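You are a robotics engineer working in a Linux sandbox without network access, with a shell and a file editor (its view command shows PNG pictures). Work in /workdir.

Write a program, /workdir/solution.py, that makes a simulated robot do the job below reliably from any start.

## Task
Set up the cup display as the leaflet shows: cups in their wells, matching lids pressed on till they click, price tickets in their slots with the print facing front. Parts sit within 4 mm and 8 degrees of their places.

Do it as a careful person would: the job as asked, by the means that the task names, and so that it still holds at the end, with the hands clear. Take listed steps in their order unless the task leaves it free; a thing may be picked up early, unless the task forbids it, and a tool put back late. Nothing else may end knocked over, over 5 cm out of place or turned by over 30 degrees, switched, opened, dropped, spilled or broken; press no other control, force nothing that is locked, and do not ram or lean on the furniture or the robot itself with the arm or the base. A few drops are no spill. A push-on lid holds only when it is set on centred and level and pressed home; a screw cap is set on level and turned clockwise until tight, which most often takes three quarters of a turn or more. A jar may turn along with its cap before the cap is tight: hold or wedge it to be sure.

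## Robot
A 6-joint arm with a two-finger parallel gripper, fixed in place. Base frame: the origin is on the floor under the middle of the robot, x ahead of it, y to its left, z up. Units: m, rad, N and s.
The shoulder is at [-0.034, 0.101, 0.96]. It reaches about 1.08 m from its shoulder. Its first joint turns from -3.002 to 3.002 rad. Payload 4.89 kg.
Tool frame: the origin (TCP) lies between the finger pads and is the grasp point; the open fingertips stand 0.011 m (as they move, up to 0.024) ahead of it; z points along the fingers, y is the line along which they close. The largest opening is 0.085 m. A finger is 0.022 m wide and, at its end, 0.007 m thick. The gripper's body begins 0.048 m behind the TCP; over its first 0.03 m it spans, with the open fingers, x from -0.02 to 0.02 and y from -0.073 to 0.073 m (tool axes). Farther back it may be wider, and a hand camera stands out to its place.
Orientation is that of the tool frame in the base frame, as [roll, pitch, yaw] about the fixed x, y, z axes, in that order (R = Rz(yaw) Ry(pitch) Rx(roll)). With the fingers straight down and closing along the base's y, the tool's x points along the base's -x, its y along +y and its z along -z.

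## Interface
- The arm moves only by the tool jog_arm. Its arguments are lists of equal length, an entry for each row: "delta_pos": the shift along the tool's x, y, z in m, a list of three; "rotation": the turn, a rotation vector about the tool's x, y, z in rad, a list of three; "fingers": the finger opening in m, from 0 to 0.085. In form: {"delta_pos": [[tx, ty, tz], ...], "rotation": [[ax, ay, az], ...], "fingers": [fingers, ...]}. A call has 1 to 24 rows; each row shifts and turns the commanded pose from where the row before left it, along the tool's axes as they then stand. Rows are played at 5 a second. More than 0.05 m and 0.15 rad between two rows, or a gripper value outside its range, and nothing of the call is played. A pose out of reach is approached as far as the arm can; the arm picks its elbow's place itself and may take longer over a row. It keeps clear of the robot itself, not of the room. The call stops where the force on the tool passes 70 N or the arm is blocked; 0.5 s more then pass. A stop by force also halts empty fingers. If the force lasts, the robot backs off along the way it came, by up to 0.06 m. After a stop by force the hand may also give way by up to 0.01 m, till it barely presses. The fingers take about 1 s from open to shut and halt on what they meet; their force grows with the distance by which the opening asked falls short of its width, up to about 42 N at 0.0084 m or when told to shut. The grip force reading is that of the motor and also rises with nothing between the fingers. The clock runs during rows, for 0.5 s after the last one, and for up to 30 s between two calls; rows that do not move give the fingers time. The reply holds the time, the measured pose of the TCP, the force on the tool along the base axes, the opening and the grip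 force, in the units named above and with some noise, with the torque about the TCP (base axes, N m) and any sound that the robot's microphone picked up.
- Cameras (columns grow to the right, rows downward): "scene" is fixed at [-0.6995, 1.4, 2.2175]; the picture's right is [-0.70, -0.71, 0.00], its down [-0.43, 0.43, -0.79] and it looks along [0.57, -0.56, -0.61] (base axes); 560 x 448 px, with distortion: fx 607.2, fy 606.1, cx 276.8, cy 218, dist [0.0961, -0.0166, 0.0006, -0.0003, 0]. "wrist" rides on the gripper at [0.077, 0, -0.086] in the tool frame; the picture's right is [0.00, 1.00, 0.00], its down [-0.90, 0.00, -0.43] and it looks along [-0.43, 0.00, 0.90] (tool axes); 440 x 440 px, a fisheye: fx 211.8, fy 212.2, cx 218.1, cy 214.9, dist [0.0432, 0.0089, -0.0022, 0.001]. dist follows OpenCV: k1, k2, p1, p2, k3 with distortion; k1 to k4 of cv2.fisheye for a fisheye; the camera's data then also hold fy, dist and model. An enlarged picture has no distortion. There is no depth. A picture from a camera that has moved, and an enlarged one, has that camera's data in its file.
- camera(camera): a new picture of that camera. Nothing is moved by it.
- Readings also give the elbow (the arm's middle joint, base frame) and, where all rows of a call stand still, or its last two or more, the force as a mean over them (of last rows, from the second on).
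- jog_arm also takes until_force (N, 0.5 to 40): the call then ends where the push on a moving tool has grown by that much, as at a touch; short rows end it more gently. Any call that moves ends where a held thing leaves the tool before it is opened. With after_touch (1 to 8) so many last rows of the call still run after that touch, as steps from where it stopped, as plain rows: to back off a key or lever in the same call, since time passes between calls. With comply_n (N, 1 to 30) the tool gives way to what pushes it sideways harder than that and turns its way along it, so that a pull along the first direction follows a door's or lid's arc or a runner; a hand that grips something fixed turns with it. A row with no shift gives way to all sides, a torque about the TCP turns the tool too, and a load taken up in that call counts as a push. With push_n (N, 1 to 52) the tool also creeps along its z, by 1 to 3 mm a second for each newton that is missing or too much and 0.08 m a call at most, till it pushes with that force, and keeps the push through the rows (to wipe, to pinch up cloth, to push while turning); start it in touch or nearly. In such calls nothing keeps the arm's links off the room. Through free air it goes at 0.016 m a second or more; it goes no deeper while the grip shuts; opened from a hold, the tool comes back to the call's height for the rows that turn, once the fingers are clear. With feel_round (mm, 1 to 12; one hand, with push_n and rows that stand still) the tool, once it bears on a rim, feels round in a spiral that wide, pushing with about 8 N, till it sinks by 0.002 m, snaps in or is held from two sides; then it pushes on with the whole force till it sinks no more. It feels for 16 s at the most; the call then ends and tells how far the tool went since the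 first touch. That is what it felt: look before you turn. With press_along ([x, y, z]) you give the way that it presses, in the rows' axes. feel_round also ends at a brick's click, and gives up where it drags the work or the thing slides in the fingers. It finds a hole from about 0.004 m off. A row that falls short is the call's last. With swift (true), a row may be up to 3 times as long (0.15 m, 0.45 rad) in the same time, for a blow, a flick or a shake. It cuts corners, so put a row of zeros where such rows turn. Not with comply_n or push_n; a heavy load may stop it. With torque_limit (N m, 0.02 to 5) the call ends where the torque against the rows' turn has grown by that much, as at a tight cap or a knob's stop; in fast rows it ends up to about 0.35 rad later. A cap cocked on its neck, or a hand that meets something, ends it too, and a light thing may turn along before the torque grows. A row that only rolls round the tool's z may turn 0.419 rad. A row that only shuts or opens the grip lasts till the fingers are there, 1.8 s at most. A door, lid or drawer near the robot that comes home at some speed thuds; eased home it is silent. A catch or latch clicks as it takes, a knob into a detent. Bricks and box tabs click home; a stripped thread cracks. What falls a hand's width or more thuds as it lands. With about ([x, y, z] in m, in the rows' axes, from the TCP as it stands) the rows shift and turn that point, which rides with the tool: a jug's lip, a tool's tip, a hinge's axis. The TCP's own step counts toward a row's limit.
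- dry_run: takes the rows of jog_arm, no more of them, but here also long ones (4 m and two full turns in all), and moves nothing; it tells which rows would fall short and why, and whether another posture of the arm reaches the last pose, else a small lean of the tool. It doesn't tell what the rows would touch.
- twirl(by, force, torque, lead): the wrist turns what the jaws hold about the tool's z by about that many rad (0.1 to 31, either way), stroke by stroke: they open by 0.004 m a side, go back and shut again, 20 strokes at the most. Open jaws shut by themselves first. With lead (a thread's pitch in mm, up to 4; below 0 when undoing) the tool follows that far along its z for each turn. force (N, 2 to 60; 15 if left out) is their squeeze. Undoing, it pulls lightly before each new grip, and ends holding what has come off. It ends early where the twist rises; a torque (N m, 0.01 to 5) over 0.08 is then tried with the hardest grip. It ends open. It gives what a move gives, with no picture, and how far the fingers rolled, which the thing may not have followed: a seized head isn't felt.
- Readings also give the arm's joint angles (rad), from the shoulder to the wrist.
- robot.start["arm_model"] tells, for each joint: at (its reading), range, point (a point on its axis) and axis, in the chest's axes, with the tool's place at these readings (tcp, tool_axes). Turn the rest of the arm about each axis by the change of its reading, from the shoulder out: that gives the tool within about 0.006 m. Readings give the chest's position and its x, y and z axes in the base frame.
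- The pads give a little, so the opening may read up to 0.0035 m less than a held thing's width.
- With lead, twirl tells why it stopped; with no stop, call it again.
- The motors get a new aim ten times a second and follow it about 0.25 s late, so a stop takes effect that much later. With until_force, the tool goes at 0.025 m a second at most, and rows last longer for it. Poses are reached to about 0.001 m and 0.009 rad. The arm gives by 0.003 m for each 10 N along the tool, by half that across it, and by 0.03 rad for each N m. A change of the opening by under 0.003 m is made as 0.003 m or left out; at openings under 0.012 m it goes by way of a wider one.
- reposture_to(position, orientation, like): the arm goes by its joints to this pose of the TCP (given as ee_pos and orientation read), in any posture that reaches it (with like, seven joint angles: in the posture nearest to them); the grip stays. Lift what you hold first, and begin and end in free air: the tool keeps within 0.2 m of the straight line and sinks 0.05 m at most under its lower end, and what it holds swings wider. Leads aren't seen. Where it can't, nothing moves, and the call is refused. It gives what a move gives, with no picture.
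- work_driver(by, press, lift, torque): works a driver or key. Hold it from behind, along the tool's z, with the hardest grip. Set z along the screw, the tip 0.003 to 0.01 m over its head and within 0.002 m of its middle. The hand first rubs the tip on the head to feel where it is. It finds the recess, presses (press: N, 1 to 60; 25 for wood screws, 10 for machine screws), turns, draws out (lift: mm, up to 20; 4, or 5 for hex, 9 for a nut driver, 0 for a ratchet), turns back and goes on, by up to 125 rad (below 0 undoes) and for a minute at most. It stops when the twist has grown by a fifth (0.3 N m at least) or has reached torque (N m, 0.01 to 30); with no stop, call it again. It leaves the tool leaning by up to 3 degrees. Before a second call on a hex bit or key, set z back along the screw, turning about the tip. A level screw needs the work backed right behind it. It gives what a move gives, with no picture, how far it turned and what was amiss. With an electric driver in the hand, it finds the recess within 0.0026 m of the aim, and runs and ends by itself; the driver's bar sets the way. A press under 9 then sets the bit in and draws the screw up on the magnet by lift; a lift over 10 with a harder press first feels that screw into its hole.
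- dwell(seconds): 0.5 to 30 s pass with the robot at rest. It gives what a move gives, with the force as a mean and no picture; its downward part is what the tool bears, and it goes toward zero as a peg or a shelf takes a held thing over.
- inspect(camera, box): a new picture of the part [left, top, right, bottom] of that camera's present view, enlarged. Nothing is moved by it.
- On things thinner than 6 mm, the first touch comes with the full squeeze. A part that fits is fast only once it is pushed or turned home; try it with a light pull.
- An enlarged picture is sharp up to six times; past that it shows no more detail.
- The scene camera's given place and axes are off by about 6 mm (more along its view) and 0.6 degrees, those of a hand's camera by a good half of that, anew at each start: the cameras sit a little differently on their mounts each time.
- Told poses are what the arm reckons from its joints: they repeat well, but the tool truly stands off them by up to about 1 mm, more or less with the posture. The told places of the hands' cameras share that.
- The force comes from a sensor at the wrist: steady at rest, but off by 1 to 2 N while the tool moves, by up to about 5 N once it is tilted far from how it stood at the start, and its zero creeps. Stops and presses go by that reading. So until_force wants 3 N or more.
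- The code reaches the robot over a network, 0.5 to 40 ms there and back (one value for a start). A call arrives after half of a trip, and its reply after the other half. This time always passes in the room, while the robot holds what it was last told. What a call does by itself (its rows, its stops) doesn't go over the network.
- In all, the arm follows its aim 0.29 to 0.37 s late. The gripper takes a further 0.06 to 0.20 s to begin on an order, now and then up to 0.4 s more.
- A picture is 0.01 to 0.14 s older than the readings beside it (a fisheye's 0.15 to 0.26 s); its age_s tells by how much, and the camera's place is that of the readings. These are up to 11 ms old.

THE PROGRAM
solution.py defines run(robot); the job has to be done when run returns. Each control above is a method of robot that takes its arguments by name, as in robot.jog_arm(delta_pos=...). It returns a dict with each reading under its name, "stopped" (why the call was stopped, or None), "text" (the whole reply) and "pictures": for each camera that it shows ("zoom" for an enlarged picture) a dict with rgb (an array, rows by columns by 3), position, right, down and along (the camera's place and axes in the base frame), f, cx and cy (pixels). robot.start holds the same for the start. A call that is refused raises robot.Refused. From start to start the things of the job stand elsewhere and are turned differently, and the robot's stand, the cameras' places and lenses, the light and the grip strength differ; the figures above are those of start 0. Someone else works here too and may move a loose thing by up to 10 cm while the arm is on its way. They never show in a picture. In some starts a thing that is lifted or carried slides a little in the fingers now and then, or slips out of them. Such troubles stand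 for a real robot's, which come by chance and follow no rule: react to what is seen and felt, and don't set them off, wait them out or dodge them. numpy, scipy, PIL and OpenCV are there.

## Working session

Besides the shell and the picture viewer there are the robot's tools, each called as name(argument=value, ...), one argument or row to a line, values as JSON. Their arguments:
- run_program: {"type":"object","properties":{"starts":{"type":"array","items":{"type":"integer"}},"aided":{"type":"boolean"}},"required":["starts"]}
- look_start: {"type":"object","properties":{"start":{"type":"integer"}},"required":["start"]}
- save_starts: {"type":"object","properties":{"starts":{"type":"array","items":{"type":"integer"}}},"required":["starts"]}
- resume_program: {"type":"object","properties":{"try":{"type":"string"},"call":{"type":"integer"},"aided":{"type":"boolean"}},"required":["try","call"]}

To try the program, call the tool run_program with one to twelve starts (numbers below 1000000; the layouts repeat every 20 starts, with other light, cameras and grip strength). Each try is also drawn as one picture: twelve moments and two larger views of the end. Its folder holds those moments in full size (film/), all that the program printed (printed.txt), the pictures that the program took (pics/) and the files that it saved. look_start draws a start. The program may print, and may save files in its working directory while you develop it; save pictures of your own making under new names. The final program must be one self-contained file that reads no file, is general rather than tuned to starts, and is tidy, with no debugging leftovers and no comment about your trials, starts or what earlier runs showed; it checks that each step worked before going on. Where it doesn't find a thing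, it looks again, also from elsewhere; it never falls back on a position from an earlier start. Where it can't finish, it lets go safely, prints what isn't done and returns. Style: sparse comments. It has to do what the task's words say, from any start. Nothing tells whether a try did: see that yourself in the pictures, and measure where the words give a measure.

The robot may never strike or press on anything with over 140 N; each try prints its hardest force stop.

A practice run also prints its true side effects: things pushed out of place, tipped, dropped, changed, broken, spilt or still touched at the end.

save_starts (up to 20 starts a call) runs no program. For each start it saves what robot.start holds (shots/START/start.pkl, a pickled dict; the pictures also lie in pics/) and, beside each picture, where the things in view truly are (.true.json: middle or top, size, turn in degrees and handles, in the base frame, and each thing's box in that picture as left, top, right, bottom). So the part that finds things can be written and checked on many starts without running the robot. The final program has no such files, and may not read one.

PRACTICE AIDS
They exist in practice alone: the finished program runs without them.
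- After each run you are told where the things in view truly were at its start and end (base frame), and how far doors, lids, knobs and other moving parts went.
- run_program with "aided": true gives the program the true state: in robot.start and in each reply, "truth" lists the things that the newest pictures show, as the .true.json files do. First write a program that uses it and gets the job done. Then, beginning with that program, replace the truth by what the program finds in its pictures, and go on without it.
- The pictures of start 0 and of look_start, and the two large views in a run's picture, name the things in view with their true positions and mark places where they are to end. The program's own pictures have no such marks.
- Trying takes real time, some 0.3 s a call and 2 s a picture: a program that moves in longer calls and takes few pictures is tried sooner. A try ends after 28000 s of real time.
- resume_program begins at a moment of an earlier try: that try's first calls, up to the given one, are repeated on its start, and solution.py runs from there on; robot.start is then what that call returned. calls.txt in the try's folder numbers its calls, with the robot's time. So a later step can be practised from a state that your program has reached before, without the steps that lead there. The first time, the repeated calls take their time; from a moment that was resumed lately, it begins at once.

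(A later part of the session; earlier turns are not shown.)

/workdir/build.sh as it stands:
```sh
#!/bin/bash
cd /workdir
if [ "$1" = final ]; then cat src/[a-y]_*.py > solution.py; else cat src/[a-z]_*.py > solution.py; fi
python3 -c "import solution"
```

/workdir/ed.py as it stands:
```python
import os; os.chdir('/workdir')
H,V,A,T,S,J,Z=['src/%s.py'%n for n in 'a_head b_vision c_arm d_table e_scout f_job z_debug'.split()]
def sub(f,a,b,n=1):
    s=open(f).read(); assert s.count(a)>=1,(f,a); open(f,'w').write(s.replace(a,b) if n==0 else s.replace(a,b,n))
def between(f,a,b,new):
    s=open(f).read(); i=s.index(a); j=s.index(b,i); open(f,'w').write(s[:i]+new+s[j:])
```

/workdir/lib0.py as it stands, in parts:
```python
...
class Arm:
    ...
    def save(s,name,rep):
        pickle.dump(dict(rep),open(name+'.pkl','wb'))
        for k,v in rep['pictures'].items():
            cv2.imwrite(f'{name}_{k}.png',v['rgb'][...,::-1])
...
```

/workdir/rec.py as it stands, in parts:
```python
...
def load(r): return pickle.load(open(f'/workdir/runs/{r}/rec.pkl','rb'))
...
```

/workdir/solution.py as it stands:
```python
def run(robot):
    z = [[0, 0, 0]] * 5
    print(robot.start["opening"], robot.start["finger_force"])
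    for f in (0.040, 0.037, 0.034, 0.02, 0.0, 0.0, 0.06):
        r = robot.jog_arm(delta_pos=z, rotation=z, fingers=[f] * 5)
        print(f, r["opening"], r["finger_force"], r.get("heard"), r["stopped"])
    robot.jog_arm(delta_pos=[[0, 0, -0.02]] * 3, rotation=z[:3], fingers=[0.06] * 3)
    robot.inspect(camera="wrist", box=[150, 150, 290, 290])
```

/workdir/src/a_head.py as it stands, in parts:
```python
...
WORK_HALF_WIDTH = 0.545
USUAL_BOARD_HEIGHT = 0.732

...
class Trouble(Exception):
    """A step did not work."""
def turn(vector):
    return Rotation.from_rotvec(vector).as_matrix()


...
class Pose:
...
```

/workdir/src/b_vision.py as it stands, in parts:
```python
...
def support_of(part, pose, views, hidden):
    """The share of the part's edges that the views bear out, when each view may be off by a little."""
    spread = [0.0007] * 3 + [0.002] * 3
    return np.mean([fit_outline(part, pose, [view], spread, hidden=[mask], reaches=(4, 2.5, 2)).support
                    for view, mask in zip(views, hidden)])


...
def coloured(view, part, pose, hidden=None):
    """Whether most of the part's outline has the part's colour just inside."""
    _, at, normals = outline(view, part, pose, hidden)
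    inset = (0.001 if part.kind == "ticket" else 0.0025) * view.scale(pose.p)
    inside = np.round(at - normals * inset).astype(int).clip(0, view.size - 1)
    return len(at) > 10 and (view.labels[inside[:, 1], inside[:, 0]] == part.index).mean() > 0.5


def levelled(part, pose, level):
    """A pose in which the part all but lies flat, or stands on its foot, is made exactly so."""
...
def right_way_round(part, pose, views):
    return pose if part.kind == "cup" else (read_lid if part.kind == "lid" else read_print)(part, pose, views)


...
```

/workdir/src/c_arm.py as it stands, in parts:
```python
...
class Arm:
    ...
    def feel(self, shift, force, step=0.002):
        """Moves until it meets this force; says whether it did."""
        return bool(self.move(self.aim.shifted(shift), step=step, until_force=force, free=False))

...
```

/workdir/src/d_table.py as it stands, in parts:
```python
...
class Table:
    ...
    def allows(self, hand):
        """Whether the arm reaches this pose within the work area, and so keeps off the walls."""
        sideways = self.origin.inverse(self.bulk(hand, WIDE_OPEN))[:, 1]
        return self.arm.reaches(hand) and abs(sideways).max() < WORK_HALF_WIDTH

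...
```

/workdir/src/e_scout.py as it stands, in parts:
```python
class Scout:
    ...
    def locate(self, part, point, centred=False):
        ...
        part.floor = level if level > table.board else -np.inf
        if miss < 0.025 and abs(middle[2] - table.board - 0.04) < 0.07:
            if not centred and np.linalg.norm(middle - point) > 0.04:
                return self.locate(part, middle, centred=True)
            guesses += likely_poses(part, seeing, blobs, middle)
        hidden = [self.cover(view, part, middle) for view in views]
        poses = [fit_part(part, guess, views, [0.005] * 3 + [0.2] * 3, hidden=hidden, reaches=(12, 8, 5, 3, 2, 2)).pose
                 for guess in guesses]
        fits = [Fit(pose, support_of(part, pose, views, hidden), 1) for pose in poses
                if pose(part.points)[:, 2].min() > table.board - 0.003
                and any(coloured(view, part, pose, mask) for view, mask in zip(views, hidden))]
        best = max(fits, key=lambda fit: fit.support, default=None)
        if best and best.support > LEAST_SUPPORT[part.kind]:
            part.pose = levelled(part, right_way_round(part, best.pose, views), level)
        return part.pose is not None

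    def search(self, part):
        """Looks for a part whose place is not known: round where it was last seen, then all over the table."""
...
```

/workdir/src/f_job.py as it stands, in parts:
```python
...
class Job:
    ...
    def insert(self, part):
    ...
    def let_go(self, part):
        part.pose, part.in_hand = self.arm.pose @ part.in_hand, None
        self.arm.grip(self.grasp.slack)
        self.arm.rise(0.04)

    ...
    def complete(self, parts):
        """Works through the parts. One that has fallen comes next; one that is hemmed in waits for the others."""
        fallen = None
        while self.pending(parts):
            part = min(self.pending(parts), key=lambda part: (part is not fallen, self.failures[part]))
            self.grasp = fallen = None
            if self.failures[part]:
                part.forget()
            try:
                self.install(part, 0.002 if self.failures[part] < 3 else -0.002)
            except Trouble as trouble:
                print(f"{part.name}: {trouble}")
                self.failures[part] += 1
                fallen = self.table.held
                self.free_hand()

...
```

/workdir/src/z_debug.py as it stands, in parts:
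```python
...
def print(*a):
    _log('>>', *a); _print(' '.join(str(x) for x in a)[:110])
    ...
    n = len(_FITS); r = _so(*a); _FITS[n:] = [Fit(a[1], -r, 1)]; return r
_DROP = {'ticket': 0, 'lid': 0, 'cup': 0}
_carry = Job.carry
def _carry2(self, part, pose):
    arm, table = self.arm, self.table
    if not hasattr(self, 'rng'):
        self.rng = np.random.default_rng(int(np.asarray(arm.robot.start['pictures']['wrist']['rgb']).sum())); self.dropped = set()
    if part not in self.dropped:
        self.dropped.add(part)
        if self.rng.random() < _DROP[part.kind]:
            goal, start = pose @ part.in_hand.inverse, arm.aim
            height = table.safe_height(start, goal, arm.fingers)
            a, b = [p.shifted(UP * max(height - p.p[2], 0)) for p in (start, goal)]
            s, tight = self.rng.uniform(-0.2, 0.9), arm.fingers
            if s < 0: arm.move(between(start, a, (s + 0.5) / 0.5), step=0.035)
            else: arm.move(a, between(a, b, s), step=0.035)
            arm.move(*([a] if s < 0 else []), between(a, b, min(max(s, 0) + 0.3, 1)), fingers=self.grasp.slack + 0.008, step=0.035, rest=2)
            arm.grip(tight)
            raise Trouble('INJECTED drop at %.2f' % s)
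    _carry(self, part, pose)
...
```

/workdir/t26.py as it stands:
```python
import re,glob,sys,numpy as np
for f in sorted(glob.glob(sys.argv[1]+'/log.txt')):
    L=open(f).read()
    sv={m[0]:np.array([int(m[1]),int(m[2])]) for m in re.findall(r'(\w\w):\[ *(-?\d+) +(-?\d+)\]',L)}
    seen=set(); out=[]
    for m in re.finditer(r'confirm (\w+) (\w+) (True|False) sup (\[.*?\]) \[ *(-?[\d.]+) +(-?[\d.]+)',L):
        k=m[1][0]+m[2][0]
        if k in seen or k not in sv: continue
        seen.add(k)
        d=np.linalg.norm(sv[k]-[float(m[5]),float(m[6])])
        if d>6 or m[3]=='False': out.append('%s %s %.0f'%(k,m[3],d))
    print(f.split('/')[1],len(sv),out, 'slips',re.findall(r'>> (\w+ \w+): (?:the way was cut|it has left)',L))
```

```bash
cd /workdir && python3 t26.py 'runs/021_*' | grep -v "\[\] slips \[\]"; cat > tmp/ed3.py <<'EOF'
import sys; sys.path.insert(0,'/workdir')
from ed import *
between(S,'''        fits = [Fit(pose, support_of(part, pose, views, hidden), 1) for pose in poses''','''        return part.pose is not None''','''        best_support = LEAST_SUPPORT[part.kind]
        for pose in poses:
            below_board = table.board - pose(part.points)[:, 2].min()
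            if below_board < BOARD_THICKNESS + 0.003 and any(map(partial(coloured, part, pose), views, hidden)):
                support = support_of(part, pose, views, hidden) - 0.15 * (below_board > 0.003)
                if support > best_support:
                    part.pose, best_support = levelled(part, right_way_round(part, pose, views), level), support
''')
sub(S,"any(map(partial(coloured, part, pose), views, hidden)):","shows_colour:")
sub(S,'''            if below_board < BOARD_THICKNESS''','''            shows_colour = any(coloured(view, part, pose, mask) for view, mask in zip(views, hidden))
            if below_board < BOARD_THICKNESS''')
sub(H,"USUAL_BOARD_HEIGHT = 0.732","USUAL_BOARD_HEIGHT, BOARD_THICKNESS = 0.732, 0.012")
sub(Z,'''        if self.rng.random() < _DROP[part.kind]:
''','''        if self.rng.random() < _ASIDE[part.kind]:
            spots = [(0.105, 0.30), (0.11, -0.30), (-0.05, 0.445), (0.10, 0.38), (-0.12, -0.45), (0.10, -0.22)]
            x, y = spots[self.rng.integers(len(spots))]
            g = table.origin([x, y, 0]) + UP * (part.height / 2 + 0.012)
            for yaw in (0, np.pi / 2, -np.pi / 2):
                goal = Pose(g, turn(UP * yaw) @ (arm.pose @ part.in_hand).R)
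                if table.allows(goal @ part.in_hand.inverse):
                    _carry(self, part, goal); arm.feel(-UP * 0.035, 3); self.let_go(part); part.pose = part.home
                    raise Trouble('INJECTED aside at %s' % (g * 1e3))
        if self.rng.random() < _DROP[part.kind]:
''')
sub(Z,"_DROP = {'ticket': 0, 'lid': 0, 'cup': 0}","_DROP = {'ticket': 0.4, 'lid': 0, 'cup': 0}\n_ASIDE = {'ticket': 0, 'lid': 0.3, 'cup': 0.3}")
sub(Z,'''            if self.failures''','''x''') if 0 else None
EOF
python3 tmp/ed3.py && ./build.sh && sed -n '/def locate/,/def search/p' src/e_scout.py | tail -20; grep -n "Fit(" src/*.py | cut -c1-120
```

```text
021_start65 18 [] slips ['yellow ticket', 'yellow ticket']
021_start67 18 ['pc True 56'] slips []
021_start71 18 ['pc True 30'] slips ['orange ticket']
        level = table.level_at(middle)
        part.floor = level if level > table.board else -np.inf
        if miss < 0.025 and abs(middle[2] - table.board - 0.04) < 0.07:
            if not centred and np.linalg.norm(middle - point) > 0.04:
                return self.locate(part, middle, centred=True)
            guesses += likely_poses(part, seeing, blobs, middle)
        hidden = [self.cover(view, part, middle) for view in views]
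        poses = [fit_part(part, guess, views, [0.005] * 3 + [0.2] * 3, hidden=hidden, reaches=(12, 8, 5, 3, 2, 2)).pose
                 for guess in guesses]
        best_support = LEAST_SUPPORT[part.kind]
        for pose in poses:
            below_board = table.board - pose(part.points)[:, 2].min()
            shows_colour = any(coloured(view, part, pose, mask) for view, mask in zip(views, hidden))
            if below_board < BOARD_THICKNESS + 0.003 and shows_colour:
                support = support_of(part, pose, views, hidden) - 0.15 * (below_board > 0.003)
                if support > best_support:
                    part.pose, best_support = levelled(part, right_way_round(part, pose, views), level), support
        return part.pose is not None

    def search(self, part):
src/b_vision.py:211:            return Fit(pose, 0.0, 0.0)
src/b_vision.py:219:    return Fit(pose, support, shown)
src/z_debug.py:68:    n = len(_FITS); r = _so(*a); _FITS[n:] = [Fit(a[1], -r, 1)]; return r
```

run_program(
  starts=[2,5,8,13,15,10],
)

```text
start 2: the program ran to its end; ended at 2082 s after 1110 calls; force stops 1, the hardest at 198 N; side effects: pressed on pack bench with the arm or base; picture: runs/023_start2/film.png
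truly, at the start (base frame, m): yellow cup middle [0.705, 0.54, 0.749], turned -90.0 degrees; red cup middle [0.606, 0.475, 0.752], turned -46.0 degrees; green cup middle [0.79, 0.457, 0.754], turned -90.0 degrees; orange cup middle [0.62, 0.54, 0.757], turned -90.0 degrees; blue cup middle [0.79, 0.54, 0.76], turned -90.0 degrees; purple cup middle [0.705, 0.457, 0.762], turned -90.0 degrees; yellow price ticket middle [0.617, 0.215, 0.752], turned -90.0 degrees; red price ticket middle [0.617, 0.084, 0.752], turned -90.0 degrees; green price ticket middle [0.617, 0.345, 0.752], turned -90.0 degrees; orange price ticket middle [0.617, 0.019, 0.752], turned -90.0 degrees; blue price ticket middle [0.617, 0.149, 0.752], turned -90.0 degrees; purple price ticket middle [0.617, 0.28, 0.752], turned -90.0 degrees; yellow lid middle [0.615, -0.178, 0.737], turned -90.0 degrees; red lid middle [0.789, -0.178, 0.737], turned -90.0 degrees; green lid middle [0.702, -0.093, 0.737], turned -90.0 degrees; orange lid middle [0.789, -0.093, 0.737], turned -90.0 degrees
truly, at the end (base frame, m): yellow cup middle [0.813, 0.343, 0.771], turned -84.0 degrees; red cup middle [0.821, 0.275, 0.774], turned -39.0 degrees; green cup middle [0.828, 0.208, 0.776], turned -83.0 degrees; orange cup middle [0.834, 0.141, 0.779], turned -84.0 degrees; blue cup middle [0.84, 0.074, 0.782], turned -119.0 degrees; purple cup middle [0.849, 0.006, 0.784], turned -79.0 degrees; yellow price ticket middle [0.743, 0.336, 0.755], turned -84.0 degrees; red price ticket middle [0.75, 0.268, 0.755], turned -84.0 degrees; green price ticket middle [0.665, -0.196, 0.721], turned -12.0 degrees; orange price ticket middle [0.766, 0.134, 0.755], turned -84.0 degrees; blue price ticket middle [0.773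, 0.066, 0.755], turned -84.0 degrees; purple price ticket middle [0.778, -0.001, 0.755], turned -84.0 degrees; yellow lid middle [0.813, 0.343, 0.787], turned -84.0 degrees; red lid middle [0.821, 0.275, 0.792], turned -53.0 degrees; green lid middle [0.828, 0.208, 0.797], turned -83.0 degrees; orange lid middle [0.834, 0.141, 0.803], turned -123.0 degrees
green ticket: INJECTED drop at 0.18
green ticket: the way was cut short: stopped in row 2: the force on the tool passed its limit at 198 N (the re
red ticket: the way was cut short: stopped in row 2: the arm was blocked (forearm on something outside); the c
yellow ticket: the way was cut short: stopped in row 1: the arm was blocked (forearm on something outside); th
red ticket: INJECTED drop at -0.11
yellow ticket: INJECTED drop at 0.28
green ticket: it could not be taken
green ticket: it could not be taken
green ticket: it could not be taken
green ticket: it could not be taken
green ticket: it could not be taken
green ticket: it could not be taken
Not done: green ticket

start 5: the program ran to its end; ended at 997 s after 580 calls; force stops 1, the hardest at 70 N; side effects: none; picture: runs/023_start5/film.png
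truly, at the start (base frame, m): yellow cup middle [0.555, 0.49, 0.749], turned -90.0 degrees; red cup middle [0.47, 0.407, 0.752], turned -90.0 degrees; green cup middle [0.64, 0.407, 0.754], turned -90.0 degrees; orange cup middle [0.47, 0.49, 0.757], turned -90.0 degrees; blue cup middle [0.64, 0.49, 0.76], turned -90.0 degrees; purple cup middle [0.555, 0.407, 0.762], turned -90.0 degrees; yellow price ticket middle [0.467, 0.165, 0.752], turned -90.0 degrees; red price ticket middle [0.467, 0.034, 0.752], turned -90.0 degrees; green price ticket middle [0.467, 0.295, 0.752], turned -90.0 degrees; orange price ticket middle [0.467, -0.031, 0.752], turned -90.0 degrees; blue price ticket middle [0.467, 0.099, 0.752], turned -90.0 degrees; purple price ticket middle [0.467, 0.23, 0.752], turned -90.0 degrees; yellow lid middle [0.465, -0.228, 0.737], turned -90.0 degrees; red lid middle [0.631, -0.246, 0.737], turned 141.0 degrees; green lid middle [0.552, -0.143, 0.737], turned -90.0 degrees; orange lid middle [0.639, -0.143, 0.737], turned -90.0 degrees
truly, at the end (base frame, m): yellow cup middle [0.621, 0.302, 0.771], turned -77.0 degrees; red cup middle [0.621, 0.233, 0.774], turned -92.0 degrees; green cup middle [0.62, 0.166, 0.776], turned -90.0 degrees; orange cup middle [0.621, 0.099, 0.779], turned -90.0 degrees; blue cup middle [0.62, 0.031, 0.782], turned -89.0 degrees; purple cup middle [0.621, -0.037, 0.784], turned -90.0 degrees; yellow price ticket middle [0.551, 0.302, 0.755], turned -90.0 degrees; red price ticket middle [0.551, 0.234, 0.755], turned -90.0 degrees; green price ticket middle [0.551, 0.166, 0.755], turned -90.0 degrees; orange price ticket middle [0.551, 0.098, 0.755], turned -90.0 degrees; blue price ticket middle [0.551,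 0.031, 0.755], turned -90.0 degrees; purple price ticket middle [0.551, -0.039, 0.755], turned -90.0 degrees; yellow lid middle [0.621, 0.302, 0.787], turned -91.0 degrees; red lid middle [0.621, 0.233, 0.792], turned 148.0 degrees; green lid middle [0.62, 0.166, 0.797], turned -100.0 degrees; orange lid middle [0.621, 0.099, 0.803], turned -90.0 degrees
purple cup: INJECTED aside at [720.97 -87.66 775.78]
red cup: the way was cut short: stopped in row 9: the force on the tool passed its limit at 70 N (the readings
yellow cup: INJECTED aside at [ 500.89 -317.57  763.03]
orange lid: INJECTED aside at [721.19 512.34 750.28]
purple ticket: INJECTED drop at -0.11
orange ticket: INJECTED drop at 0.10
yellow ticket: INJECTED drop at 0.19
yellow ticket: the way was cut short: stopped in row 4: the held thing left the tool; the commanded pose is no
The display is set up.

start 8: the program ran to its end; ended at 885 s after 505 calls; force stops 0; side effects: none; picture: runs/023_start8/film.png
truly, at the start (base frame, m): yellow cup middle [0.605, 0.44, 0.749], turned -90.0 degrees; red cup middle [0.52, 0.357, 0.752], turned -90.0 degrees; green cup middle [0.69, 0.357, 0.754], turned -90.0 degrees; orange cup middle [0.52, 0.44, 0.757], turned -90.0 degrees; blue cup middle [0.69, 0.44, 0.76], turned -90.0 degrees; purple cup middle [0.605, 0.357, 0.762], turned -90.0 degrees; yellow price ticket middle [0.517, 0.115, 0.752], turned -90.0 degrees; red price ticket middle [0.517, -0.016, 0.752], turned -90.0 degrees; green price ticket middle [0.517, 0.245, 0.752], turned -90.0 degrees; orange price ticket middle [0.517, -0.081, 0.752], turned -90.0 degrees; blue price ticket middle [0.517, 0.049, 0.752], turned -90.0 degrees; purple price ticket middle [0.517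, 0.18, 0.752], turned -90.0 degrees; yellow lid middle [0.515, -0.278, 0.737], turned -90.0 degrees; red lid middle [0.689, -0.278, 0.737], turned -90.0 degrees; green lid middle [0.602, -0.193, 0.737], turned -90.0 degrees; orange lid middle [0.689, -0.193, 0.737], turned -90.0 degrees
truly, at the end (base frame, m): yellow cup middle [0.671, 0.252, 0.771], turned -90.0 degrees; red cup middle [0.671, 0.183, 0.774], turned -89.0 degrees; green cup middle [0.672, 0.115, 0.776], turned -90.0 degrees; orange cup middle [0.672, 0.048, 0.779], turned -88.0 degrees; blue cup middle [0.67, -0.02, 0.782], turned -90.0 degrees; purple cup middle [0.672, -0.088, 0.784], turned -89.0 degrees; yellow price ticket middle [0.601, 0.251, 0.755], turned -90.0 degrees; red price ticket middle [0.601, 0.184, 0.755], turned -90.0 degrees; green price ticket middle [0.601, 0.116, 0.755], turned -90.0 degrees; orange price ticket middle [0.601, 0.048, 0.755], turned -90.0 degrees; blue price ticket middle [0.601, -0.019, 0.755], turned -90.0 degrees; purple price ticket middle [0.601, -0.087, 0.755], turned -90.0 degrees; yellow lid middle [0.671, 0.252, 0.787], turned -90.0 degrees; red lid middle [0.671, 0.183, 0.792], turned -109.0 degrees; green lid middle [0.672, 0.115, 0.797], turned -90.0 degrees; orange lid middle [0.672, 0.048, 0.803], turned -126.0 degrees
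red cup: INJECTED aside at [ 770.45 -137.49  764.75]
red lid: INJECTED aside at [775.39 382.51 749.75]
yellow lid: INJECTED aside at [770.38 462.51 749.75]
blue ticket: INJECTED drop at -0.18
green ticket: INJECTED drop at -0.10
The display is set up.

start 13: the program ran to its end; ended at 702 s after 450 calls; force stops 0; side effects: none; picture: runs/023_start13/film.png
truly, at the start (base frame, m): yellow cup middle [0.755, 0.49, 0.749], turned -90.0 degrees; red cup middle [0.67, 0.407, 0.752], turned -90.0 degrees; green cup middle [0.84, 0.407, 0.754], turned -90.0 degrees; orange cup middle [0.67, 0.49, 0.757], turned -90.0 degrees; blue cup middle [0.84, 0.49, 0.76], turned -90.0 degrees; purple cup middle [0.755, 0.407, 0.762], turned -90.0 degrees; yellow price ticket middle [0.667, 0.165, 0.752], turned -90.0 degrees; red price ticket middle [0.667, 0.034, 0.752], turned -90.0 degrees; green price ticket middle [0.667, 0.295, 0.752], turned -90.0 degrees; orange price ticket middle [0.667, -0.031, 0.752], turned -90.0 degrees; blue price ticket middle [0.667, 0.099, 0.752], turned -90.0 degrees; purple price ticket middle [0.667, 0.23, 0.752], turned -90.0 degrees; yellow lid middle [0.665, -0.228, 0.737], turned -90.0 degrees; red lid middle [0.839, -0.228, 0.737], turned -90.0 degrees; green lid middle [0.752, -0.143, 0.737], turned -90.0 degrees; orange lid middle [0.839, -0.143, 0.737], turned -90.0 degrees
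truly, at the end (base frame, m): yellow cup middle [0.82, 0.302, 0.771], turned -90.0 degrees; red cup middle [0.821, 0.234, 0.774], turned -90.0 degrees; green cup middle [0.821, 0.165, 0.776], turned -90.0 degrees; orange cup middle [1.003, -0.023, 0.741], turned -115.0 degrees; blue cup middle [0.82, 0.03, 0.782], turned -80.0 degrees; purple cup middle [0.822, -0.038, 0.784], turned -91.0 degrees; yellow price ticket middle [0.751, 0.302, 0.755], turned -90.0 degrees; red price ticket middle [0.751, 0.234, 0.755], turned -90.0 degrees; green price ticket middle [0.751, 0.166, 0.755], turned -90.0 degrees; orange price ticket middle [0.751, 0.099, 0.755], turned -90.0 degrees; blue price ticket middle [0.751, 0.031, 0.755], turned -90.0 degrees; purple price ticket middle [0.751, -0.038, 0.755], turned -90.0 degrees; yellow lid middle [0.82, 0.302, 0.787], turned -91.0 degrees; red lid middle [0.821, 0.234, 0.792], turned -59.0 degrees; green lid middle [0.821, 0.165, 0.797], turned -89.0 degrees; orange lid middle [0.839, -0.143, 0.737], turned -90.0 degrees
orange cup: INJECTED aside at [ 930.   -168.33  770.4 ]
orange cup: the hand has no room to take it
orange cup: the hand has no room to take it
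orange cup: the hand has no room to take it
orange cup: the hand has no room to take it
orange cup: the hand has no room to take it
orange cup: the hand has no room to take it
orange cup: the hand has no room to take it
purple ticket: INJECTED drop at 0.74
Not done: orange cup, orange lid

start 15: the program ran to its end; ended at 678 s after 423 calls; force stops 0; side effects: none; picture: runs/023_start15/film.png
truly, at the start (base frame, m): yellow cup middle [0.74, 0.347, 0.749], turned 1.0 degrees; red cup middle [0.67, 0.257, 0.752], turned -90.0 degrees; green cup middle [0.84, 0.257, 0.754], turned -90.0 degrees; orange cup middle [0.67, 0.34, 0.757], turned -90.0 degrees; blue cup middle [0.84, 0.34, 0.76], turned -90.0 degrees; purple cup middle [0.755, 0.257, 0.762], turned -90.0 degrees; yellow price ticket middle [0.667, 0.015, 0.752], turned -90.0 degrees; red price ticket middle [0.667, -0.116, 0.752], turned -90.0 degrees; green price ticket middle [0.667, 0.145, 0.752], turned -90.0 degrees; orange price ticket middle [0.667, -0.181, 0.752], turned -90.0 degrees; blue price ticket middle [0.667, -0.051, 0.752], turned -90.0 degrees; purple price ticket middle [0.667, 0.08, 0.752], turned -90.0 degrees; yellow lid middle [0.681, -0.374, 0.737], turned 92.0 degrees; red lid middle [0.839, -0.378, 0.737], turned -90.0 degrees; green lid middle [0.752, -0.293, 0.737], turned -90.0 degrees; orange lid middle [0.839, -0.293, 0.737], turned -90.0 degrees
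truly, at the end (base frame, m): yellow cup middle [0.821, 0.152, 0.771], turned -48.0 degrees; red cup middle [0.82, 0.084, 0.774], turned -90.0 degrees; green cup middle [0.822, 0.016, 0.776], turned -90.0 degrees; orange cup middle [0.821, -0.051, 0.779], turned -90.0 degrees; blue cup middle [0.82, -0.119, 0.782], turned -89.0 degrees; purple cup middle [0.822, -0.187, 0.784], turned -90.0 degrees; yellow price ticket middle [0.751, 0.152, 0.755], turned -90.0 degrees; red price ticket middle [0.751, 0.084, 0.755], turned -90.0 degrees; green price ticket middle [0.751, 0.017, 0.755], turned -90.0 degrees; orange price ticket middle [0.751, -0.051, 0.755], turned -90.0 degrees; blue price ticket middle [0.751, -0.119, 0.755], turned -90.0 degrees; purple price ticket middle [0.751, -0.187, 0.755], turned -90.0 degrees; yellow lid middle [0.821, 0.152, 0.787], turned 92.0 degrees; red lid middle [0.82, 0.084, 0.792], turned -60.0 degrees; green lid middle [0.822, 0.016, 0.797], turned -90.0 degrees; orange lid middle [0.821, -0.051, 0.803], turned -130.0 degrees
yellow cup: INJECTED aside at [ 921.16 -237.45  762.49]
red ticket: INJECTED drop at 0.69
The display is set up.

start 10: the program ran to its end; ended at 1236 s after 703 calls; force stops 0; side effects: none; picture: runs/023_start10/film.png
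truly, at the start (base frame, m): yellow cup middle [0.545, 0.33, 0.749], turned -72.0 degrees; red cup middle [0.47, 0.257, 0.752], turned -90.0 degrees; green cup middle [0.64, 0.257, 0.754], turned -90.0 degrees; orange cup middle [0.47, 0.34, 0.757], turned -90.0 degrees; blue cup middle [0.64, 0.34, 0.76], turned -90.0 degrees; purple cup middle [0.555, 0.257, 0.762], turned -90.0 degrees; yellow price ticket middle [0.467, 0.015, 0.752], turned -90.0 degrees; red price ticket middle [0.467, -0.116, 0.752], turned -90.0 degrees; green price ticket middle [0.467, 0.145, 0.752], turned -90.0 degrees; orange price ticket middle [0.467, -0.181, 0.752], turned -90.0 degrees; blue price ticket middle [0.467, -0.051, 0.752], turned -90.0 degrees; purple price ticket middle [0.467, 0.08, 0.752], turned -90.0 degrees; yellow lid middle [0.465, -0.378, 0.737], turned -90.0 degrees; red lid middle [0.639, -0.378, 0.737], turned -90.0 degrees; green lid middle [0.552, -0.293, 0.737], turned -90.0 degrees; orange lid middle [0.639, -0.293, 0.737], turned -90.0 degrees
truly, at the end (base frame, m): yellow cup middle [0.621, 0.152, 0.771], turned -73.0 degrees; red cup middle [0.621, 0.083, 0.774], turned -90.0 degrees; green cup middle [0.621, 0.015, 0.776], turned -95.0 degrees; orange cup middle [0.62, -0.051, 0.779], turned -90.0 degrees; blue cup middle [0.621, -0.119, 0.782], turned -90.0 degrees; purple cup middle [0.622, -0.188, 0.784], turned -90.0 degrees; yellow price ticket middle [0.551, 0.151, 0.755], turned -90.0 degrees; red price ticket middle [0.551, 0.084, 0.755], turned -90.0 degrees; green price ticket middle [0.551, 0.016, 0.755], turned -90.0 degrees; orange price ticket middle [0.551, -0.051, 0.755], turned -90.0 degrees; blue price ticket middle [0.551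, -0.12, 0.755], turned -90.0 degrees; purple price ticket middle [0.551, -0.188, 0.755], turned -90.0 degrees; yellow lid middle [0.621, 0.152, 0.787], turned -90.0 degrees; red lid middle [0.621, 0.083, 0.792], turned -90.0 degrees; green lid middle [0.621, 0.015, 0.797], turned -105.0 degrees; orange lid middle [0.62, -0.051, 0.803], turned -111.0 degrees
orange cup: INJECTED aside at [725.28 283.2  770.07]
green cup: INJECTED aside at [ 501.27 -467.1   766.92]
orange lid: INJECTED aside at [725.28 283.2  749.32]
green lid: INJECTED aside at [ 720.97 -236.81  749.32]
red lid: INJECTED aside at [ 501.27 -467.1   749.32]
yellow lid: INJECTED aside at [720.18 363.19 749.32]
blue ticket: INJECTED drop at -0.04
yellow ticket: INJECTED drop at -0.03
The display is set up.
```

```bash
cd /workdir && grep -n -B7 -A16 "198 N" runs/023_start2/log.txt | cut -c1-260
```

```text
133-  [283 481s] weigh_grip True w 0.0440 sup [1.0, 0.99] change [-0.32 -0.67  0.24] [ 0.1  0.2 -0.3]
134-  [287 489s] set_down [ 615.76 -178.2   751.31] [-9.   9.  89.7]
135-  [295 504s] locate green ticket at [ 605.64 -182.98  748.47] True sup [0.18, 0.15, 0.12, 0.97, 0.97, 0.97, 0.97, 0.97, 0.97, -1.0, -1.0, -1.0, -1.0, -1.0, -1.0] [ 614.54 -183.6   734.47] [-71.1 -68.1 -71.1]
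136-  [295 504s] search green ticket [ 614.54 -183.6   734.47] [-71.1 -68.1 -71.1]
137-  [298 514s] confirm green ticket True sup [1.0] [ 614.84 -182.57  733.05] [-70.8 -68.3 -70.8]
138-  [304 527s] close_on False w 0.0540 rise 53
139-   ! 307 530.9 [0.6326, -0.1959, 0.755] stopped in row 2: the force on the tool passed its limit at  None
140:>> green ticket: the way was cut short: stopped in row 2: the force on the tool passed its limit at 198 N (the readings are from after the stop); the commanded pose is now the measured one
141-   ! 308 532.9 [0.6989, -0.2904, 0.7892] stopped in row 2: the arm was blocked (forearm on something  None
142->> red ticket: the way was cut short: stopped in row 2: the arm was blocked (forearm on something outside); the commanded pose is now the measured one
143-   ! 309 534.1 [0.694, -0.2872, 0.7788] stopped in row 1: the arm was blocked (forearm on something  None
144->> yellow ticket: the way was cut short: stopped in row 1: the arm was blocked (forearm on something outside); the commanded pose is now the measured one
145-  [322 550s] locate red ticket at [718.7   54.7  748.47] True sup [0.94, 0.94, 0.94, 0.95, 0.35, 0.37, -0.95, -0.95, -0.94, -0.96, -0.45, -0.45] [706.53  53.01 752.81] [ 0.1 -7.5  8.1]
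146-  [322 550s] search red ticket [706.53  53.01 752.81] [ 0.1 -7.5  8.1]
147-  [324 553s] confirm red ticket True sup [0.91] [706.15  53.08 752.76] [ 0.1 -7.4  8.3]
148-  [327 559s] close_on True w 0.0020 rise 64
149-  [327 559s] pick red ticket w 0.0020 f 27 yaw -82 lean 0 final True in_hand [-0.12  0.   30.12] [127.1 127.1   0.5]
150->> red ticket: INJECTED drop at -0.11
151-  [340 581s] locate red ticket at [712.57  48.93 748.47] True sup [0.92, 0.91, 0.91, 0.91, 0.91, 0.34, -0.95, -0.95, -0.95, -0.95, -0.94] [706.37  53.31 752.85] [-0.1 -8.1  8. ]
152-  [340 581s] search red ticket [706.37  53.31 752.85] [-0.1 -8.1  8. ]
153-  [342 583s] confirm red ticket True sup [0.91] [706.27  53.27 752.83] [-0.1 -7.9  8. ]
154-  [345 590s] close_on True w 0.0020 rise 64
155-  [345 590s] pick red ticket w 0.0020 f 27 yaw -82 lean 0 final True in_hand [-0.74  0.   29.84] [126.9 126.9   0.8]
156-  [347 594s] weigh_grip True w 0.0020 sup [] change [0.08 0.5  0.  ] [-0.  0. -0.]
```

```bash
cd /workdir && grep -n -B8 -A8 "limit at 70 N" runs/023_start5/log.txt | cut -c1-230; cat rec.py | head -30
```

```text
25-  [71 122s] weigh_grip True w 0.0436 sup [0.77, 0.79] change [ 0.83  0.35 -0.66] [ 0.1 -0.3  0. ]
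26-  [71 122s] sees_stand True
27-  [76 129s] sink short 0.3 off [-0.45 -0.28] F [-0.1, 0.0, 0.7]
28-  [79 132s] seated green cup True sup 0.83 [-0.6  -0.89  0.  ] [ 0.5 -0.5 -0. ]
29-  [81 135s] confirm red cup True sup [0.91] [470.67 407.03 753.5 ] [0.  0.  0.1]
30-  [84 141s] close_on True w 0.0396 rise 48
31-  [84 141s] pick red cup w 0.0396 f 28 yaw -90 lean -0 final True in_hand [ 0.18 -0.   24.3 ] [-127.3 -127.3    0. ]
32-   ! 86 148.8 [0.7219, -0.0869, 0.8152] stopped in row 9: the force on the tool passed its limit at  None
33:>> red cup: the way was cut short: stopped in row 9: the force on the tool passed its limit at 70 N (the readings are from after the stop); the commanded pose is now the measured one
34-  [90 158s] weigh_grip True w 0.0396 sup [0.8, 0.8] change [ 0.75  0.49 -0.44] [-0.1 -0.4 -0. ]
35-  [94 166s] set_down [470.67 490.18 753.31] [0.  0.1 0. ]
36-  [103 181s] locate red cup at [476.84 489.67 748.78] True sup [0.64, 0.92, 0.9, -0.84] [470.22 489.86 753.59] [-0.   0.   1.1]
37-  [103 181s] search red cup [470.22 489.86 753.59] [-0.   0.   1.1]
38-  [105 184s] confirm red cup True sup [0.85] [470.41 489.8  753.61] [0. 0. 1.]
39-  [108 189s] close_on True w 0.0396 rise 46
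40-  [108 189s] pick red cup w 0.0396 f 28 yaw -90 lean -0 final True in_hand [-0.35  0.   24.69] [-127.3 -127.3    0. ]
41-  [110 193s] weigh_grip True w 0.0396 sup [0.77, 0.79] change [ 0.53  0.35 -0.49] [-0.  -0.4  0. ]
import pickle,sys,numpy as np
def load(r): return pickle.load(open(f'/workdir/runs/{r}/rec.pkl','rb'))
def show(R,a,b):
    for i in range(a,min(b,len(R))):
        n,kw,rep=R[i]
        if n=='jog_arm':
            d=np.array(kw['delta_pos']).sum(0)*1e3
            o={k:v for k,v in kw.items() if k not in('delta_pos','rotation','fingers')}
            print(i,'t%.1f'%rep['t'],'rows',len(kw['delta_pos']),'d',d.round(1),'f%.4f'%kw['fingers'][-1],o,'->',(np.array(rep['ee_pos'])*1e3).round(1),'F',rep['contact_force'],'T',rep['wrist_torque'],'w',rep['opening'],rep['finger_force'],(rep['stopped'] or '')[:60],rep.get('heard') or '')
        else: print(i,n,kw)
if __name__=='__main__':
    R=load(sys.argv[1])
    for a,b in zip(sys.argv[2::2],sys.argv[3::2]): show(R,int(a),int(b)); print()
```

```bash
cd /workdir && sed -n 124,133p runs/023_start2/log.txt | cut -c1-220; python3 rec.py 023_start2 296 312 | cut -c1-250; python3 - <<'EOF'
from rec import *
R=load('023_start2')
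for i in (297,299,300,303,304,305,306,307,308,309): 
    r=R[i][2]; print(i,r['orientation'],r.get('joint angles'),r.get('elbow'))
print(R[307][2]['text'][:900])
for i in (306,307):
    print(np.array(R[i][1]['delta_pos']).round(3).tolist()[:6],np.array(R[i][1]['rotation']).round(3).tolist()[:6])
EOF
```

```text
  [256 429s] confirm green ticket True sup [1.0] [617.45 345.02 753.2 ] [ 0.  -0.   0.1]
  [260 436s] close_on True w 0.0020 rise 48
  [260 436s] pick green ticket w 0.0020 f 26 yaw -90 lean 0 final True in_hand [ 0.28 -0.   29.7 ] [-127.3 -127.3    0. ]
>> green ticket: INJECTED drop at 0.18
  [273 457s] locate green ticket at [643.2  318.16 748.47] True sup [0.09, 0.6, 0.1, 0.86, 0.86, 0.88, 0.85, 0.86, 0.87, -1.0, -1.0, -0.99, -1.0, -1.0, -1.0] [647.72 319.34 734.47] [  0.2 -90.    0.2]
  [273 457s] search green ticket [647.72 319.34 734.47] [  0.2 -90.    0.2]
  [275 462s] confirm green ticket True sup [1.0] [647.41 319.04 733.33] [  0. -90.   0.]
  [280 474s] close_on True w 0.0440 rise 70
  [280 474s] pick green ticket w 0.0440 f 8 yaw -0 lean 34 final False in_hand [10.26  0.   21.18] [  0.  124.4   0. ]
  [283 481s] weigh_grip True w 0.0440 sup [1.0, 0.99] change [-0.32 -0.67  0.24] [ 0.1  0.2 -0.3]
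296 t511.9 rows 24 d [-27.4  -9.   40.4] f0.0700 {} -> [ 611.8 -165.8  835.6] F [-0.8, -0.2, 1.0] T [0.11, -0.13, 0.06] w 0.07 0.1  
297 t513.8 rows 10 d [-24.9  -5.   16.9] f0.0700 {} -> [ 616.  -168.8  826. ] F [-0.4, 1.0, 0.4] T [-0.01, -0.04, 0.05] w 0.07 0.0  
298 inspect {'camera': 'wrist', 'box': [168, 241, 263, 336]}
299 t516.4 rows 8 d [-25.8   0.7  13.3] f0.0540 {} -> [ 615.6 -169.   825. ] F [-0.6, 0.7, 0.3] T [0.01, -0.05, 0.08] w 0.054 0.1  
300 t519.5 rows 14 d [-58.3   0.3  30.4] f0.0540 {'until_force': 5} -> [ 615.1 -168.3  774.5] F [-0.4, 0.0, -0.1] T [0.02, -0.02, 0.06] w 0.054 0.1  
301 t522.8 rows 13 d [-11.5  -0.    6. ] f0.0540 {'until_force': 3} -> [ 615.4 -168.3  761. ] F [-0.4, 0.4, -0.2] T [-0.03, -0.04, 0.05] w 0.054 0.0  
302 t523.9 rows 2 d [ 0.7  0.  -0.4] f0.0540 {} -> [ 615.4 -168.2  761. ] F [-0.4, 0.5, 0.0] T [0.0, -0.03, 0.06] w 0.054 0.1  
303 t525.5 rows 4 d [0. 0. 0.] f0.0400 {} -> [ 615.3 -168.4  761.7] F [-0.8, 0.4, -0.3] T [-0.04, -0.05, 0.09] w 0.04 0.0  
304 t527.2 rows 3 d [0. 0. 0.] f0.0540 {} -> [ 615.3 -168.4  761.7] F [-0.7, 0.2, -0.3] T [-0.02, -0.04, 0.07] w 0.054 0.0  
305 t528.1 rows 4 d [ 38.3  -0.  -19.7] f0.0540 {} -> [ 615.3 -168.1  766.9] F [-0.9, 0.0, -0.3] T [0.01, -0.06, 0.11] w 0.054 0.1  
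306 t529.0 rows 3 d [ 54.3   0.2 -28.1] f0.0540 {} -> [ 615.3 -168.2  769. ] F [-0.5, 0.5, 0.2] T [0.03, -0.04, 0.06] w 0.054 0.0  
307 t530.9 rows 15 d [ 96.   -1.  -46.1] f0.0850 {} -> [ 632.6 -195.9  755. ] F [55.1, -5.5, -15.6] T [-0.92, -3.44, -2.78] w 0.0776 0.0 stopped in row 2: the force on the tool passed its limit at  
308 t532.9 rows 3 d [ 61.7 -14.3 -22.9] f0.0850 {} -> [ 698.9 -290.4  789.2] F [28.0, -10.1, -58.7] T [-6.48, -2.09, -2.36] w 0.0832 0.0 stopped in row 2: the arm was blocked (forearm on something  
309 t534.1 rows 2 d [ 37.6 -40.7  -7.2] f0.0850 {} -> [ 694.  -287.2  778.8] F [2.6, -2.3, -7.3] T [-0.85, -0.44, -0.19] w 0.0844 0.0 stopped in row 1: the arm was blocked (forearm on something  
310 t535.0 rows 20 d [ 179.4  210.8 -277.1] f0.0850 {} -> [ 699.2 -288.1  777.8] F [-1.3, 0.5, 4.1] T [0.17, 0.19, 0.06] w 0.0848 0.0  
311 inspect {'camera': 'wrist', 'box': [180, 180, 440, 440]}

297 [-3.138, -1.059, -1.705] [-0.162, 0.714, 0.0, 1.918, 2.69, 2.628, -1.634] [0.336, -0.038, 1.281]
299 [-3.14, -1.059, -1.703] [-0.162, 0.716, 0.0, 1.92, 2.695, 2.628, -1.637] [0.3369, -0.038, 1.281]
300 [3.135, -1.092, -1.625] [-0.155, 0.862, 0.0, 1.934, 2.979, 2.655, -1.78] [0.38, -0.0431, 1.2359]
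303 [3.136, -1.092, -1.625] [-0.155, 0.892, 0.0, 1.925, 3.0, 2.655, -1.78] [0.3881, -0.0441, 1.227]
304 [3.136, -1.092, -1.625] [-0.155, 0.892, 0.0, 1.925, 3.0, 2.655, -1.78] [0.3881, -0.0441, 1.227]
305 [3.135, -1.093, -1.623] [-0.155, 0.88, 0.0, 1.929, 2.99, 2.655, -1.78] [0.385, -0.0442, 1.2309]
306 [3.135, -1.093, -1.623] [-0.155, 0.876, 0.0, 1.93, 2.988, 2.655, -1.78] [0.384, -0.0439, 1.2321]
307 [-2.583, -1.159, -2.253] [-0.178, 1.016, 0.0, 1.815, 3.082, 2.782, -1.614] [0.4169, -0.057, 1.1841]
308 [-1.747, -0.738, 3.018] [-0.278, 1.141, 0.0, 1.466, 2.848, 3.005, -0.986] [0.4339, -0.0989, 1.1369]
309 [-1.754, -0.719, 3.018] [-0.272, 1.154, 0.0, 1.468, 2.815, 3.002, -0.925] [0.4359, -0.0979, 1.1319]
t: 530.9
ee_pos: [0.6326, -0.1959, 0.755]
orientation: [-2.583, -1.159, -2.253]
contact_force: [55.1, -5.5, -15.6]
wrist_torque: [-0.92, -3.44, -2.78]
opening: 0.0776
finger_force: 0.0
joint angles: [-0.178, 1.016, 0.0, 1.815, 3.082, 2.782, -1.614]
elbow: [0.4169, -0.057, 1.1841]
out of reach, approached as far as the arm can: row 1 (row 1: the arm would meet the robot's body; short by 0.029 m and 0.0 rad)
joints allow a turn about the tool's z of: [2.094, -1.396]
chest position: [-0.0019, 0.0007, 0.96]
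chest axes: [[1.0, 0.0001, 0.0021], [-0.0001, 1.0, -0.0007], [-0.0021, 0.0007, 1.0]]
stops so far: 1, the hardest at 198 N
stopped in row 2: the force on the tool passed its limit at 198 N (the readings are from after the stop); the commanded pose is now the measured one
[[0.018, 0.0, -0.009], [0.018, 0.0, -0.009], [0.018, 0.0, -0.009]] [[0.0, 0.0, 0.0], [0.0, 0.0, 0.0], [0.0, 0.0, 0.0]]
[[0.026, 0.0, -0.014], [0.026, 0.0, -0.014], [0.0, 0.0, 0.0], [0.005, 0.0, 0.001], [0.005, 0.0, -0.0], [0.005, 0.0, -0.001]] [[0.001, 0.0, -0.0], [0.001, 0.0, -0.0], [0.0, 0.0, 0.0], [-0.018, -0.114, 0.011], [-0.017, -0.114, 0.013], [-0.015, -0.114, 0.015]]
```

```bash
cd /workdir && python3 - <<'EOF'
from rec import *
import glob,re,collections
R=load('023_start2')
m=R[0][2]['arm_model']
for k,v in m.items(): print(k,np.round(np.array(v,float),4).tolist() if not isinstance(v,str) else v)
print(list(R[305][2].keys()))
for i in (300,301,302,305,306,308,309,310):
    print(i,[l for l in R[i][2]['text'].split('\n') if not re.match(r'(t|ee_pos|orientation|contact_force|wrist_torque|opening|finger_force|joint angles|elbow|chest \w+):',l)])
# how often did rows fall short, and what joint ranges were used
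Q=[];S=collections.Counter()
for d in sorted(glob.glob('runs/01[5-9]_*')+glob.glob('runs/02[013]_*')):
    n=d[5:]
    try: R=load(n)
    except Exception: continue
    for i,(c,kw,r) in enumerate(R):
        if c=='jog_arm':
            Q.append(r['joint angles']+[int(n[:3]),int(n.split('start')[1])])
            if 'out of reach' in r['text']: print(n,i,re.search(r'out of reach.*',r['text'])[0][45:150],r['joint angles'])
Q=np.array(Q); np.save('tmp/Q.npy',Q)
nat=np.isin(Q[:,7],(19,20,21))
for s in (nat,~nat): print(Q[s,:7].min(0),Q[s,:7].max(0))
EOF
```

```text
at [-0.761, 0.077, 0.0, 1.8794, 1.956, 1.5706, -0.7599]
range [[-2.9671, 2.9671], [-1.6581, 1.9548], [0.0, 0.0], [0.0349, 2.8623], [-1.1519, 4.7648], [-2.9671, 2.9671], [-3.0543, 3.0543]]
point [[0.06, 0.0, 0.0], [0.1552, 0.0999, 0.0], [0.1552, 0.0999, 0.0], [0.0885, -0.0175, 0.4237], [0.3515, -0.268, 0.2763], [0.4391, -0.176, 0.2763], [0.5115, -0.2449, 0.1763]]
axis [[0.0, 0.0, 1.0], [0.6896, 0.7242, 0.0], [0.0, 0.0, 0.0], [0.6896, 0.7242, 0.0], [-0.6896, -0.7242, 0.0], [-0.7242, 0.6896, 0.0003], [-0.0001, 0.0003, -1.0]]
slides [0.0, 0.0, 0.0, 0.0, 0.0, 0.0, 0.0]
tcp [0.5115, -0.2449, 0.0342]
tool_axes [[-1.0, 0.001, 0.0001], [0.001, 1.0, 0.0003], [-0.0001, 0.0003, -1.0]]
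['stopped', 'text', 't', 'ee_pos', 'orientation', 'contact_force', 'wrist_torque', 'opening', 'finger_force', 'joint angles', 'elbow', 'out of reach, approached as far as the arm can', "joints allow a turn about the tool's z of", 'chest position', 'chest axes', 'pictures']
300 ["out of reach, approached as far as the arm can: row 12 (row 12: the arm would meet the robot's body; short by 0.005 m and 0.0 rad)", "joints allow a turn about the tool's z of: [2.967, -1.222]"]
301 ["joints allow a turn about the tool's z of: [4.712, -1.222]"]
302 ["joints allow a turn about the tool's z of: [4.712, -1.222]"]
305 ["out of reach, approached as far as the arm can: row 1 (row 1: the arm would meet the robot's body; short by 0.005 m and 0.0 rad)", "joints allow a turn about the tool's z of: [4.712, -1.222]"]
306 ["out of reach, approached as far as the arm can: row 1 (row 1: the arm would meet the robot's body; short by 0.018 m and 0.0 rad)", "joints allow a turn about the tool's z of: [4.712, -1.222]"]
308 ["joints allow a turn about the tool's z of: [1.745, -1.745]", 'the forearm leant on something, up to 797 N', 'hardest press of base, trunk or arm so far: 450 N', 'stops so far: 2, the hardest at 198 N', 'stopped in row 2: the arm was blocked (forearm on something outside); the commanded pose is now the measured one']
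309 ["joints allow a turn about the tool's z of: [0.0, 0.0]", 'the forearm leant on something, up to 354 N', 'hardest press of base, trunk or arm so far: 450 N', 'stops so far: 3, the hardest at 198 N', 'stopped in row 1: the arm was blocked (forearm on something outside); the commanded pose is now the measured one']
310 ['out of reach, approached as far as the arm can: row 1 (row 1: joint 5 at its end (1 is at the shoulder); short by 0.032 m and 0.0 rad)', "joints allow a turn about the tool's z of: [0.0, 0.0]", 'hardest press of base, trunk or arm so far: 450 N', 'stops so far: 3, the hardest at 198 N']
018_start7 703 n: row 9 (row 9: the arm would meet the robot's body; short by 0.012 m and 0.087 rad) [0.653, 0.833, 0.0, 1.78, 2.728, 2.691, -1.703]
018_start7 705 n: row 1 (row 1: the arm would meet the robot's body; short by 0.023 m and 0.035 rad) [0.653, 0.831, 0.0, 1.78, 2.726, 2.69, -1.702]
023_start10 327 n: row 20 (row 20: joint 3 at its end (1 is at the shoulder); short by 0.024 m and 0.087 rad) [-0.539, 1.192, 0.0, 0.044, 1.433, 1.29, -0.948]
023_start10 366 n: row 18 (row 18: joint 3 at its end (1 is at the shoulder); short by 0.006 m and 0.035 rad) [-0.567, 1.251, 0.0, 0.037, 1.473, 1.272, -1.011]
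023_start10 416 n: row 14 (row 14: joint 3 at its end (1 is at the shoulder); short by 0.006 m and 0.017 rad) [-0.578, 1.201, 0.0, 0.026, 1.271, 1.075, -1.484]
023_start10 513 n: row 12 (row 12: joint 3 at its end (1 is at the shoulder); short by 0.017 m and 0.052 rad) [-0.585, 1.196, 0.0, 0.035, 1.295, 1.089, -1.436]
023_start13 64 n: row 6 (row 6: joint 3 at its end (1 is at the shoulder); short by 0.029 m and 0.0 rad) [-0.344, 1.227, 0.0, 0.023, 1.257, 1.574, 1.234]
023_start13 65 n: row 1 (row 1: joint 3 at its end (1 is at the shoulder); short by 0.019 m and 0.0 rad) [-0.344, 1.216, 0.0, 0.021, 1.25, 1.574, 1.232]
023_start13 67 n: row 1 (row 1: joint 3 at its end (1 is at the shoulder); short by 0.013 m and 0.0 rad) [-0.344, 1.197, 0.0, 0.035, 1.251, 1.573, 1.232]
023_start13 68 n: row 1 (row 1: joint 3 at its end (1 is at the shoulder); short by 0.023 m and 0.017 rad) [-0.34, 1.192, 0.0, 0.021, 1.234, 1.573, 1.236]
023_start13 70 n: row 1 (row 1: joint 3 at its end (1 is at the shoulder); short by 0.012 m and 0.0 rad) [-0.342, 1.15, 0.0, 0.082, 1.262, 1.573, 1.236]
023_start13 72 n: row 1 (row 1: joint 3 at its end (1 is at the shoulder); short by 0.007 m and 0.0 rad) [-0.342, 1.159, 0.0, 0.051, 1.241, 1.573, 1.236]
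023_start13 206 n: row 1 (row 1: joint 3 at its end (1 is at the shoulder); short by 0.018 m and 0.07 rad) [-0.337, 1.175, 0.0, 0.035, 1.216, 1.223, -1.56]
023_start15 99 n: row 2 (row 2: joint 3 at its end (1 is at the shoulder); short by 0.035 m and 0.0 rad) [-0.387, 1.176, 0.0, 0.066, 1.25, 1.574, 1.183]
023_start15 103 n: row 1 (row 1: joint 3 at its end (1 is at the shoulder); short by 0.023 m and 0.0 rad) [-0.389, 1.19, 0.0, 0.019, 1.218, 1.574, 1.182]
023_start15 104 n: row 1 (row 1: joint 3 at its end (1 is at the shoulder); short by 0.012 m and 0.0 rad) [-0.389, 1.164, 0.0, 0.051, 1.232, 1.574, 1.182]
023_start15 106 n: row 1 (row 1: joint 3 at its end (1 is at the shoulder); short by 0.007 m and 0.0 rad) [-0.389, 1.171, 0.0, 0.019, 1.211, 1.574, 1.18]
023_start2 282 n: row 4 (row 4: the arm would meet the robot's body; short by 0.014 m and 0.07 rad) [-0.101, 0.726, 0.0, 1.953, 2.787, 2.691, -1.691]
023_start2 284 n: row 1 (row 1: the arm would meet the robot's body; short by 0.014 m and 0.07 rad) [-0.101, 0.728, 0.0, 1.953, 2.789, 2.693, -1.691]
023_start2 297 n: row 6 (row 6: the arm would meet the robot's body; short by 0.002 m and 0.105 rad) [-0.162, 0.714, 0.0, 1.918, 2.69, 2.628, -1.634]
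023_start2 299 n: row 2 (row 2: the arm would meet the robot's body; short by 0.004 m and 0.017 rad) [-0.162, 0.716, 0.0, 1.92, 2.695, 2.628, -1.637]
023_start2 300 n: row 12 (row 12: the arm would meet the robot's body; short by 0.005 m and 0.0 rad) [-0.155, 0.862, 0.0, 1.934, 2.979, 2.655, -1.78]
023_start2 305 n: row 1 (row 1: the arm would meet the robot's body; short by 0.005 m and 0.0 rad) [-0.155, 0.88, 0.0, 1.929, 2.99, 2.655, -1.78]
023_start2 306 n: row 1 (row 1: the arm would meet the robot's body; short by 0.018 m and 0.0 rad) [-0.155, 0.876, 0.0, 1.93, 2.988, 2.655, -1.78]
023_start2 307 n: row 1 (row 1: the arm would meet the robot's body; short by 0.029 m and 0.0 rad) [-0.178, 1.016, 0.0, 1.815, 3.082, 2.782, -1.614]
023_start2 310 n: row 1 (row 1: joint 5 at its end (1 is at the shoulder); short by 0.032 m and 0.0 rad) [-0.272, 1.166, 0.0, 1.447, 2.836, 3.0, -0.927]
023_start2 312 n: row 1 (row 1: joint 5 at its end (1 is at the shoulder); short by 0.033 m and 0.0 rad) [-0.272, 1.166, 0.0, 1.447, 2.836, 3.0, -0.925]
023_start5 325 n: row 4 (row 4: joint 3 at its end (1 is at the shoulder); short by 0.042 m and 0.0 rad) [-0.415, 1.241, 0.0, 0.019, 1.34, 1.229, -1.342]
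023_start5 357 n: row 15 (row 15: joint 3 at its end (1 is at the shoulder); short by 0.02 m and 0.035 rad) [-0.37, 1.176, 0.0, 0.049, 1.326, 1.239, -1.272]
023_start8 268 n: row 11 (row 11: joint 3 at its end (1 is at the shoulder); short by 0.028 m and 0.087 rad) [-0.408, 1.164, 0.0, 0.042, 1.274, 1.381, -1.248]
023_start8 338 n: row 11 (row 11: joint 3 at its end (1 is at the shoulder); short by 0.019 m and 0.07 rad) [-0.405, 1.159, 0.0, 0.047, 1.269, 1.375, -1.276]
[-1.    -0.365  0.     0.382  1.66   0.709 -1.993] [0.74  1.274 0.    2.672 4.285 1.876 2.234]
[-1.372 -0.412  0.     0.019  0.778  0.405 -2.581] [1.141 1.3   0.    2.672 4.243 3.005 2.724]
```

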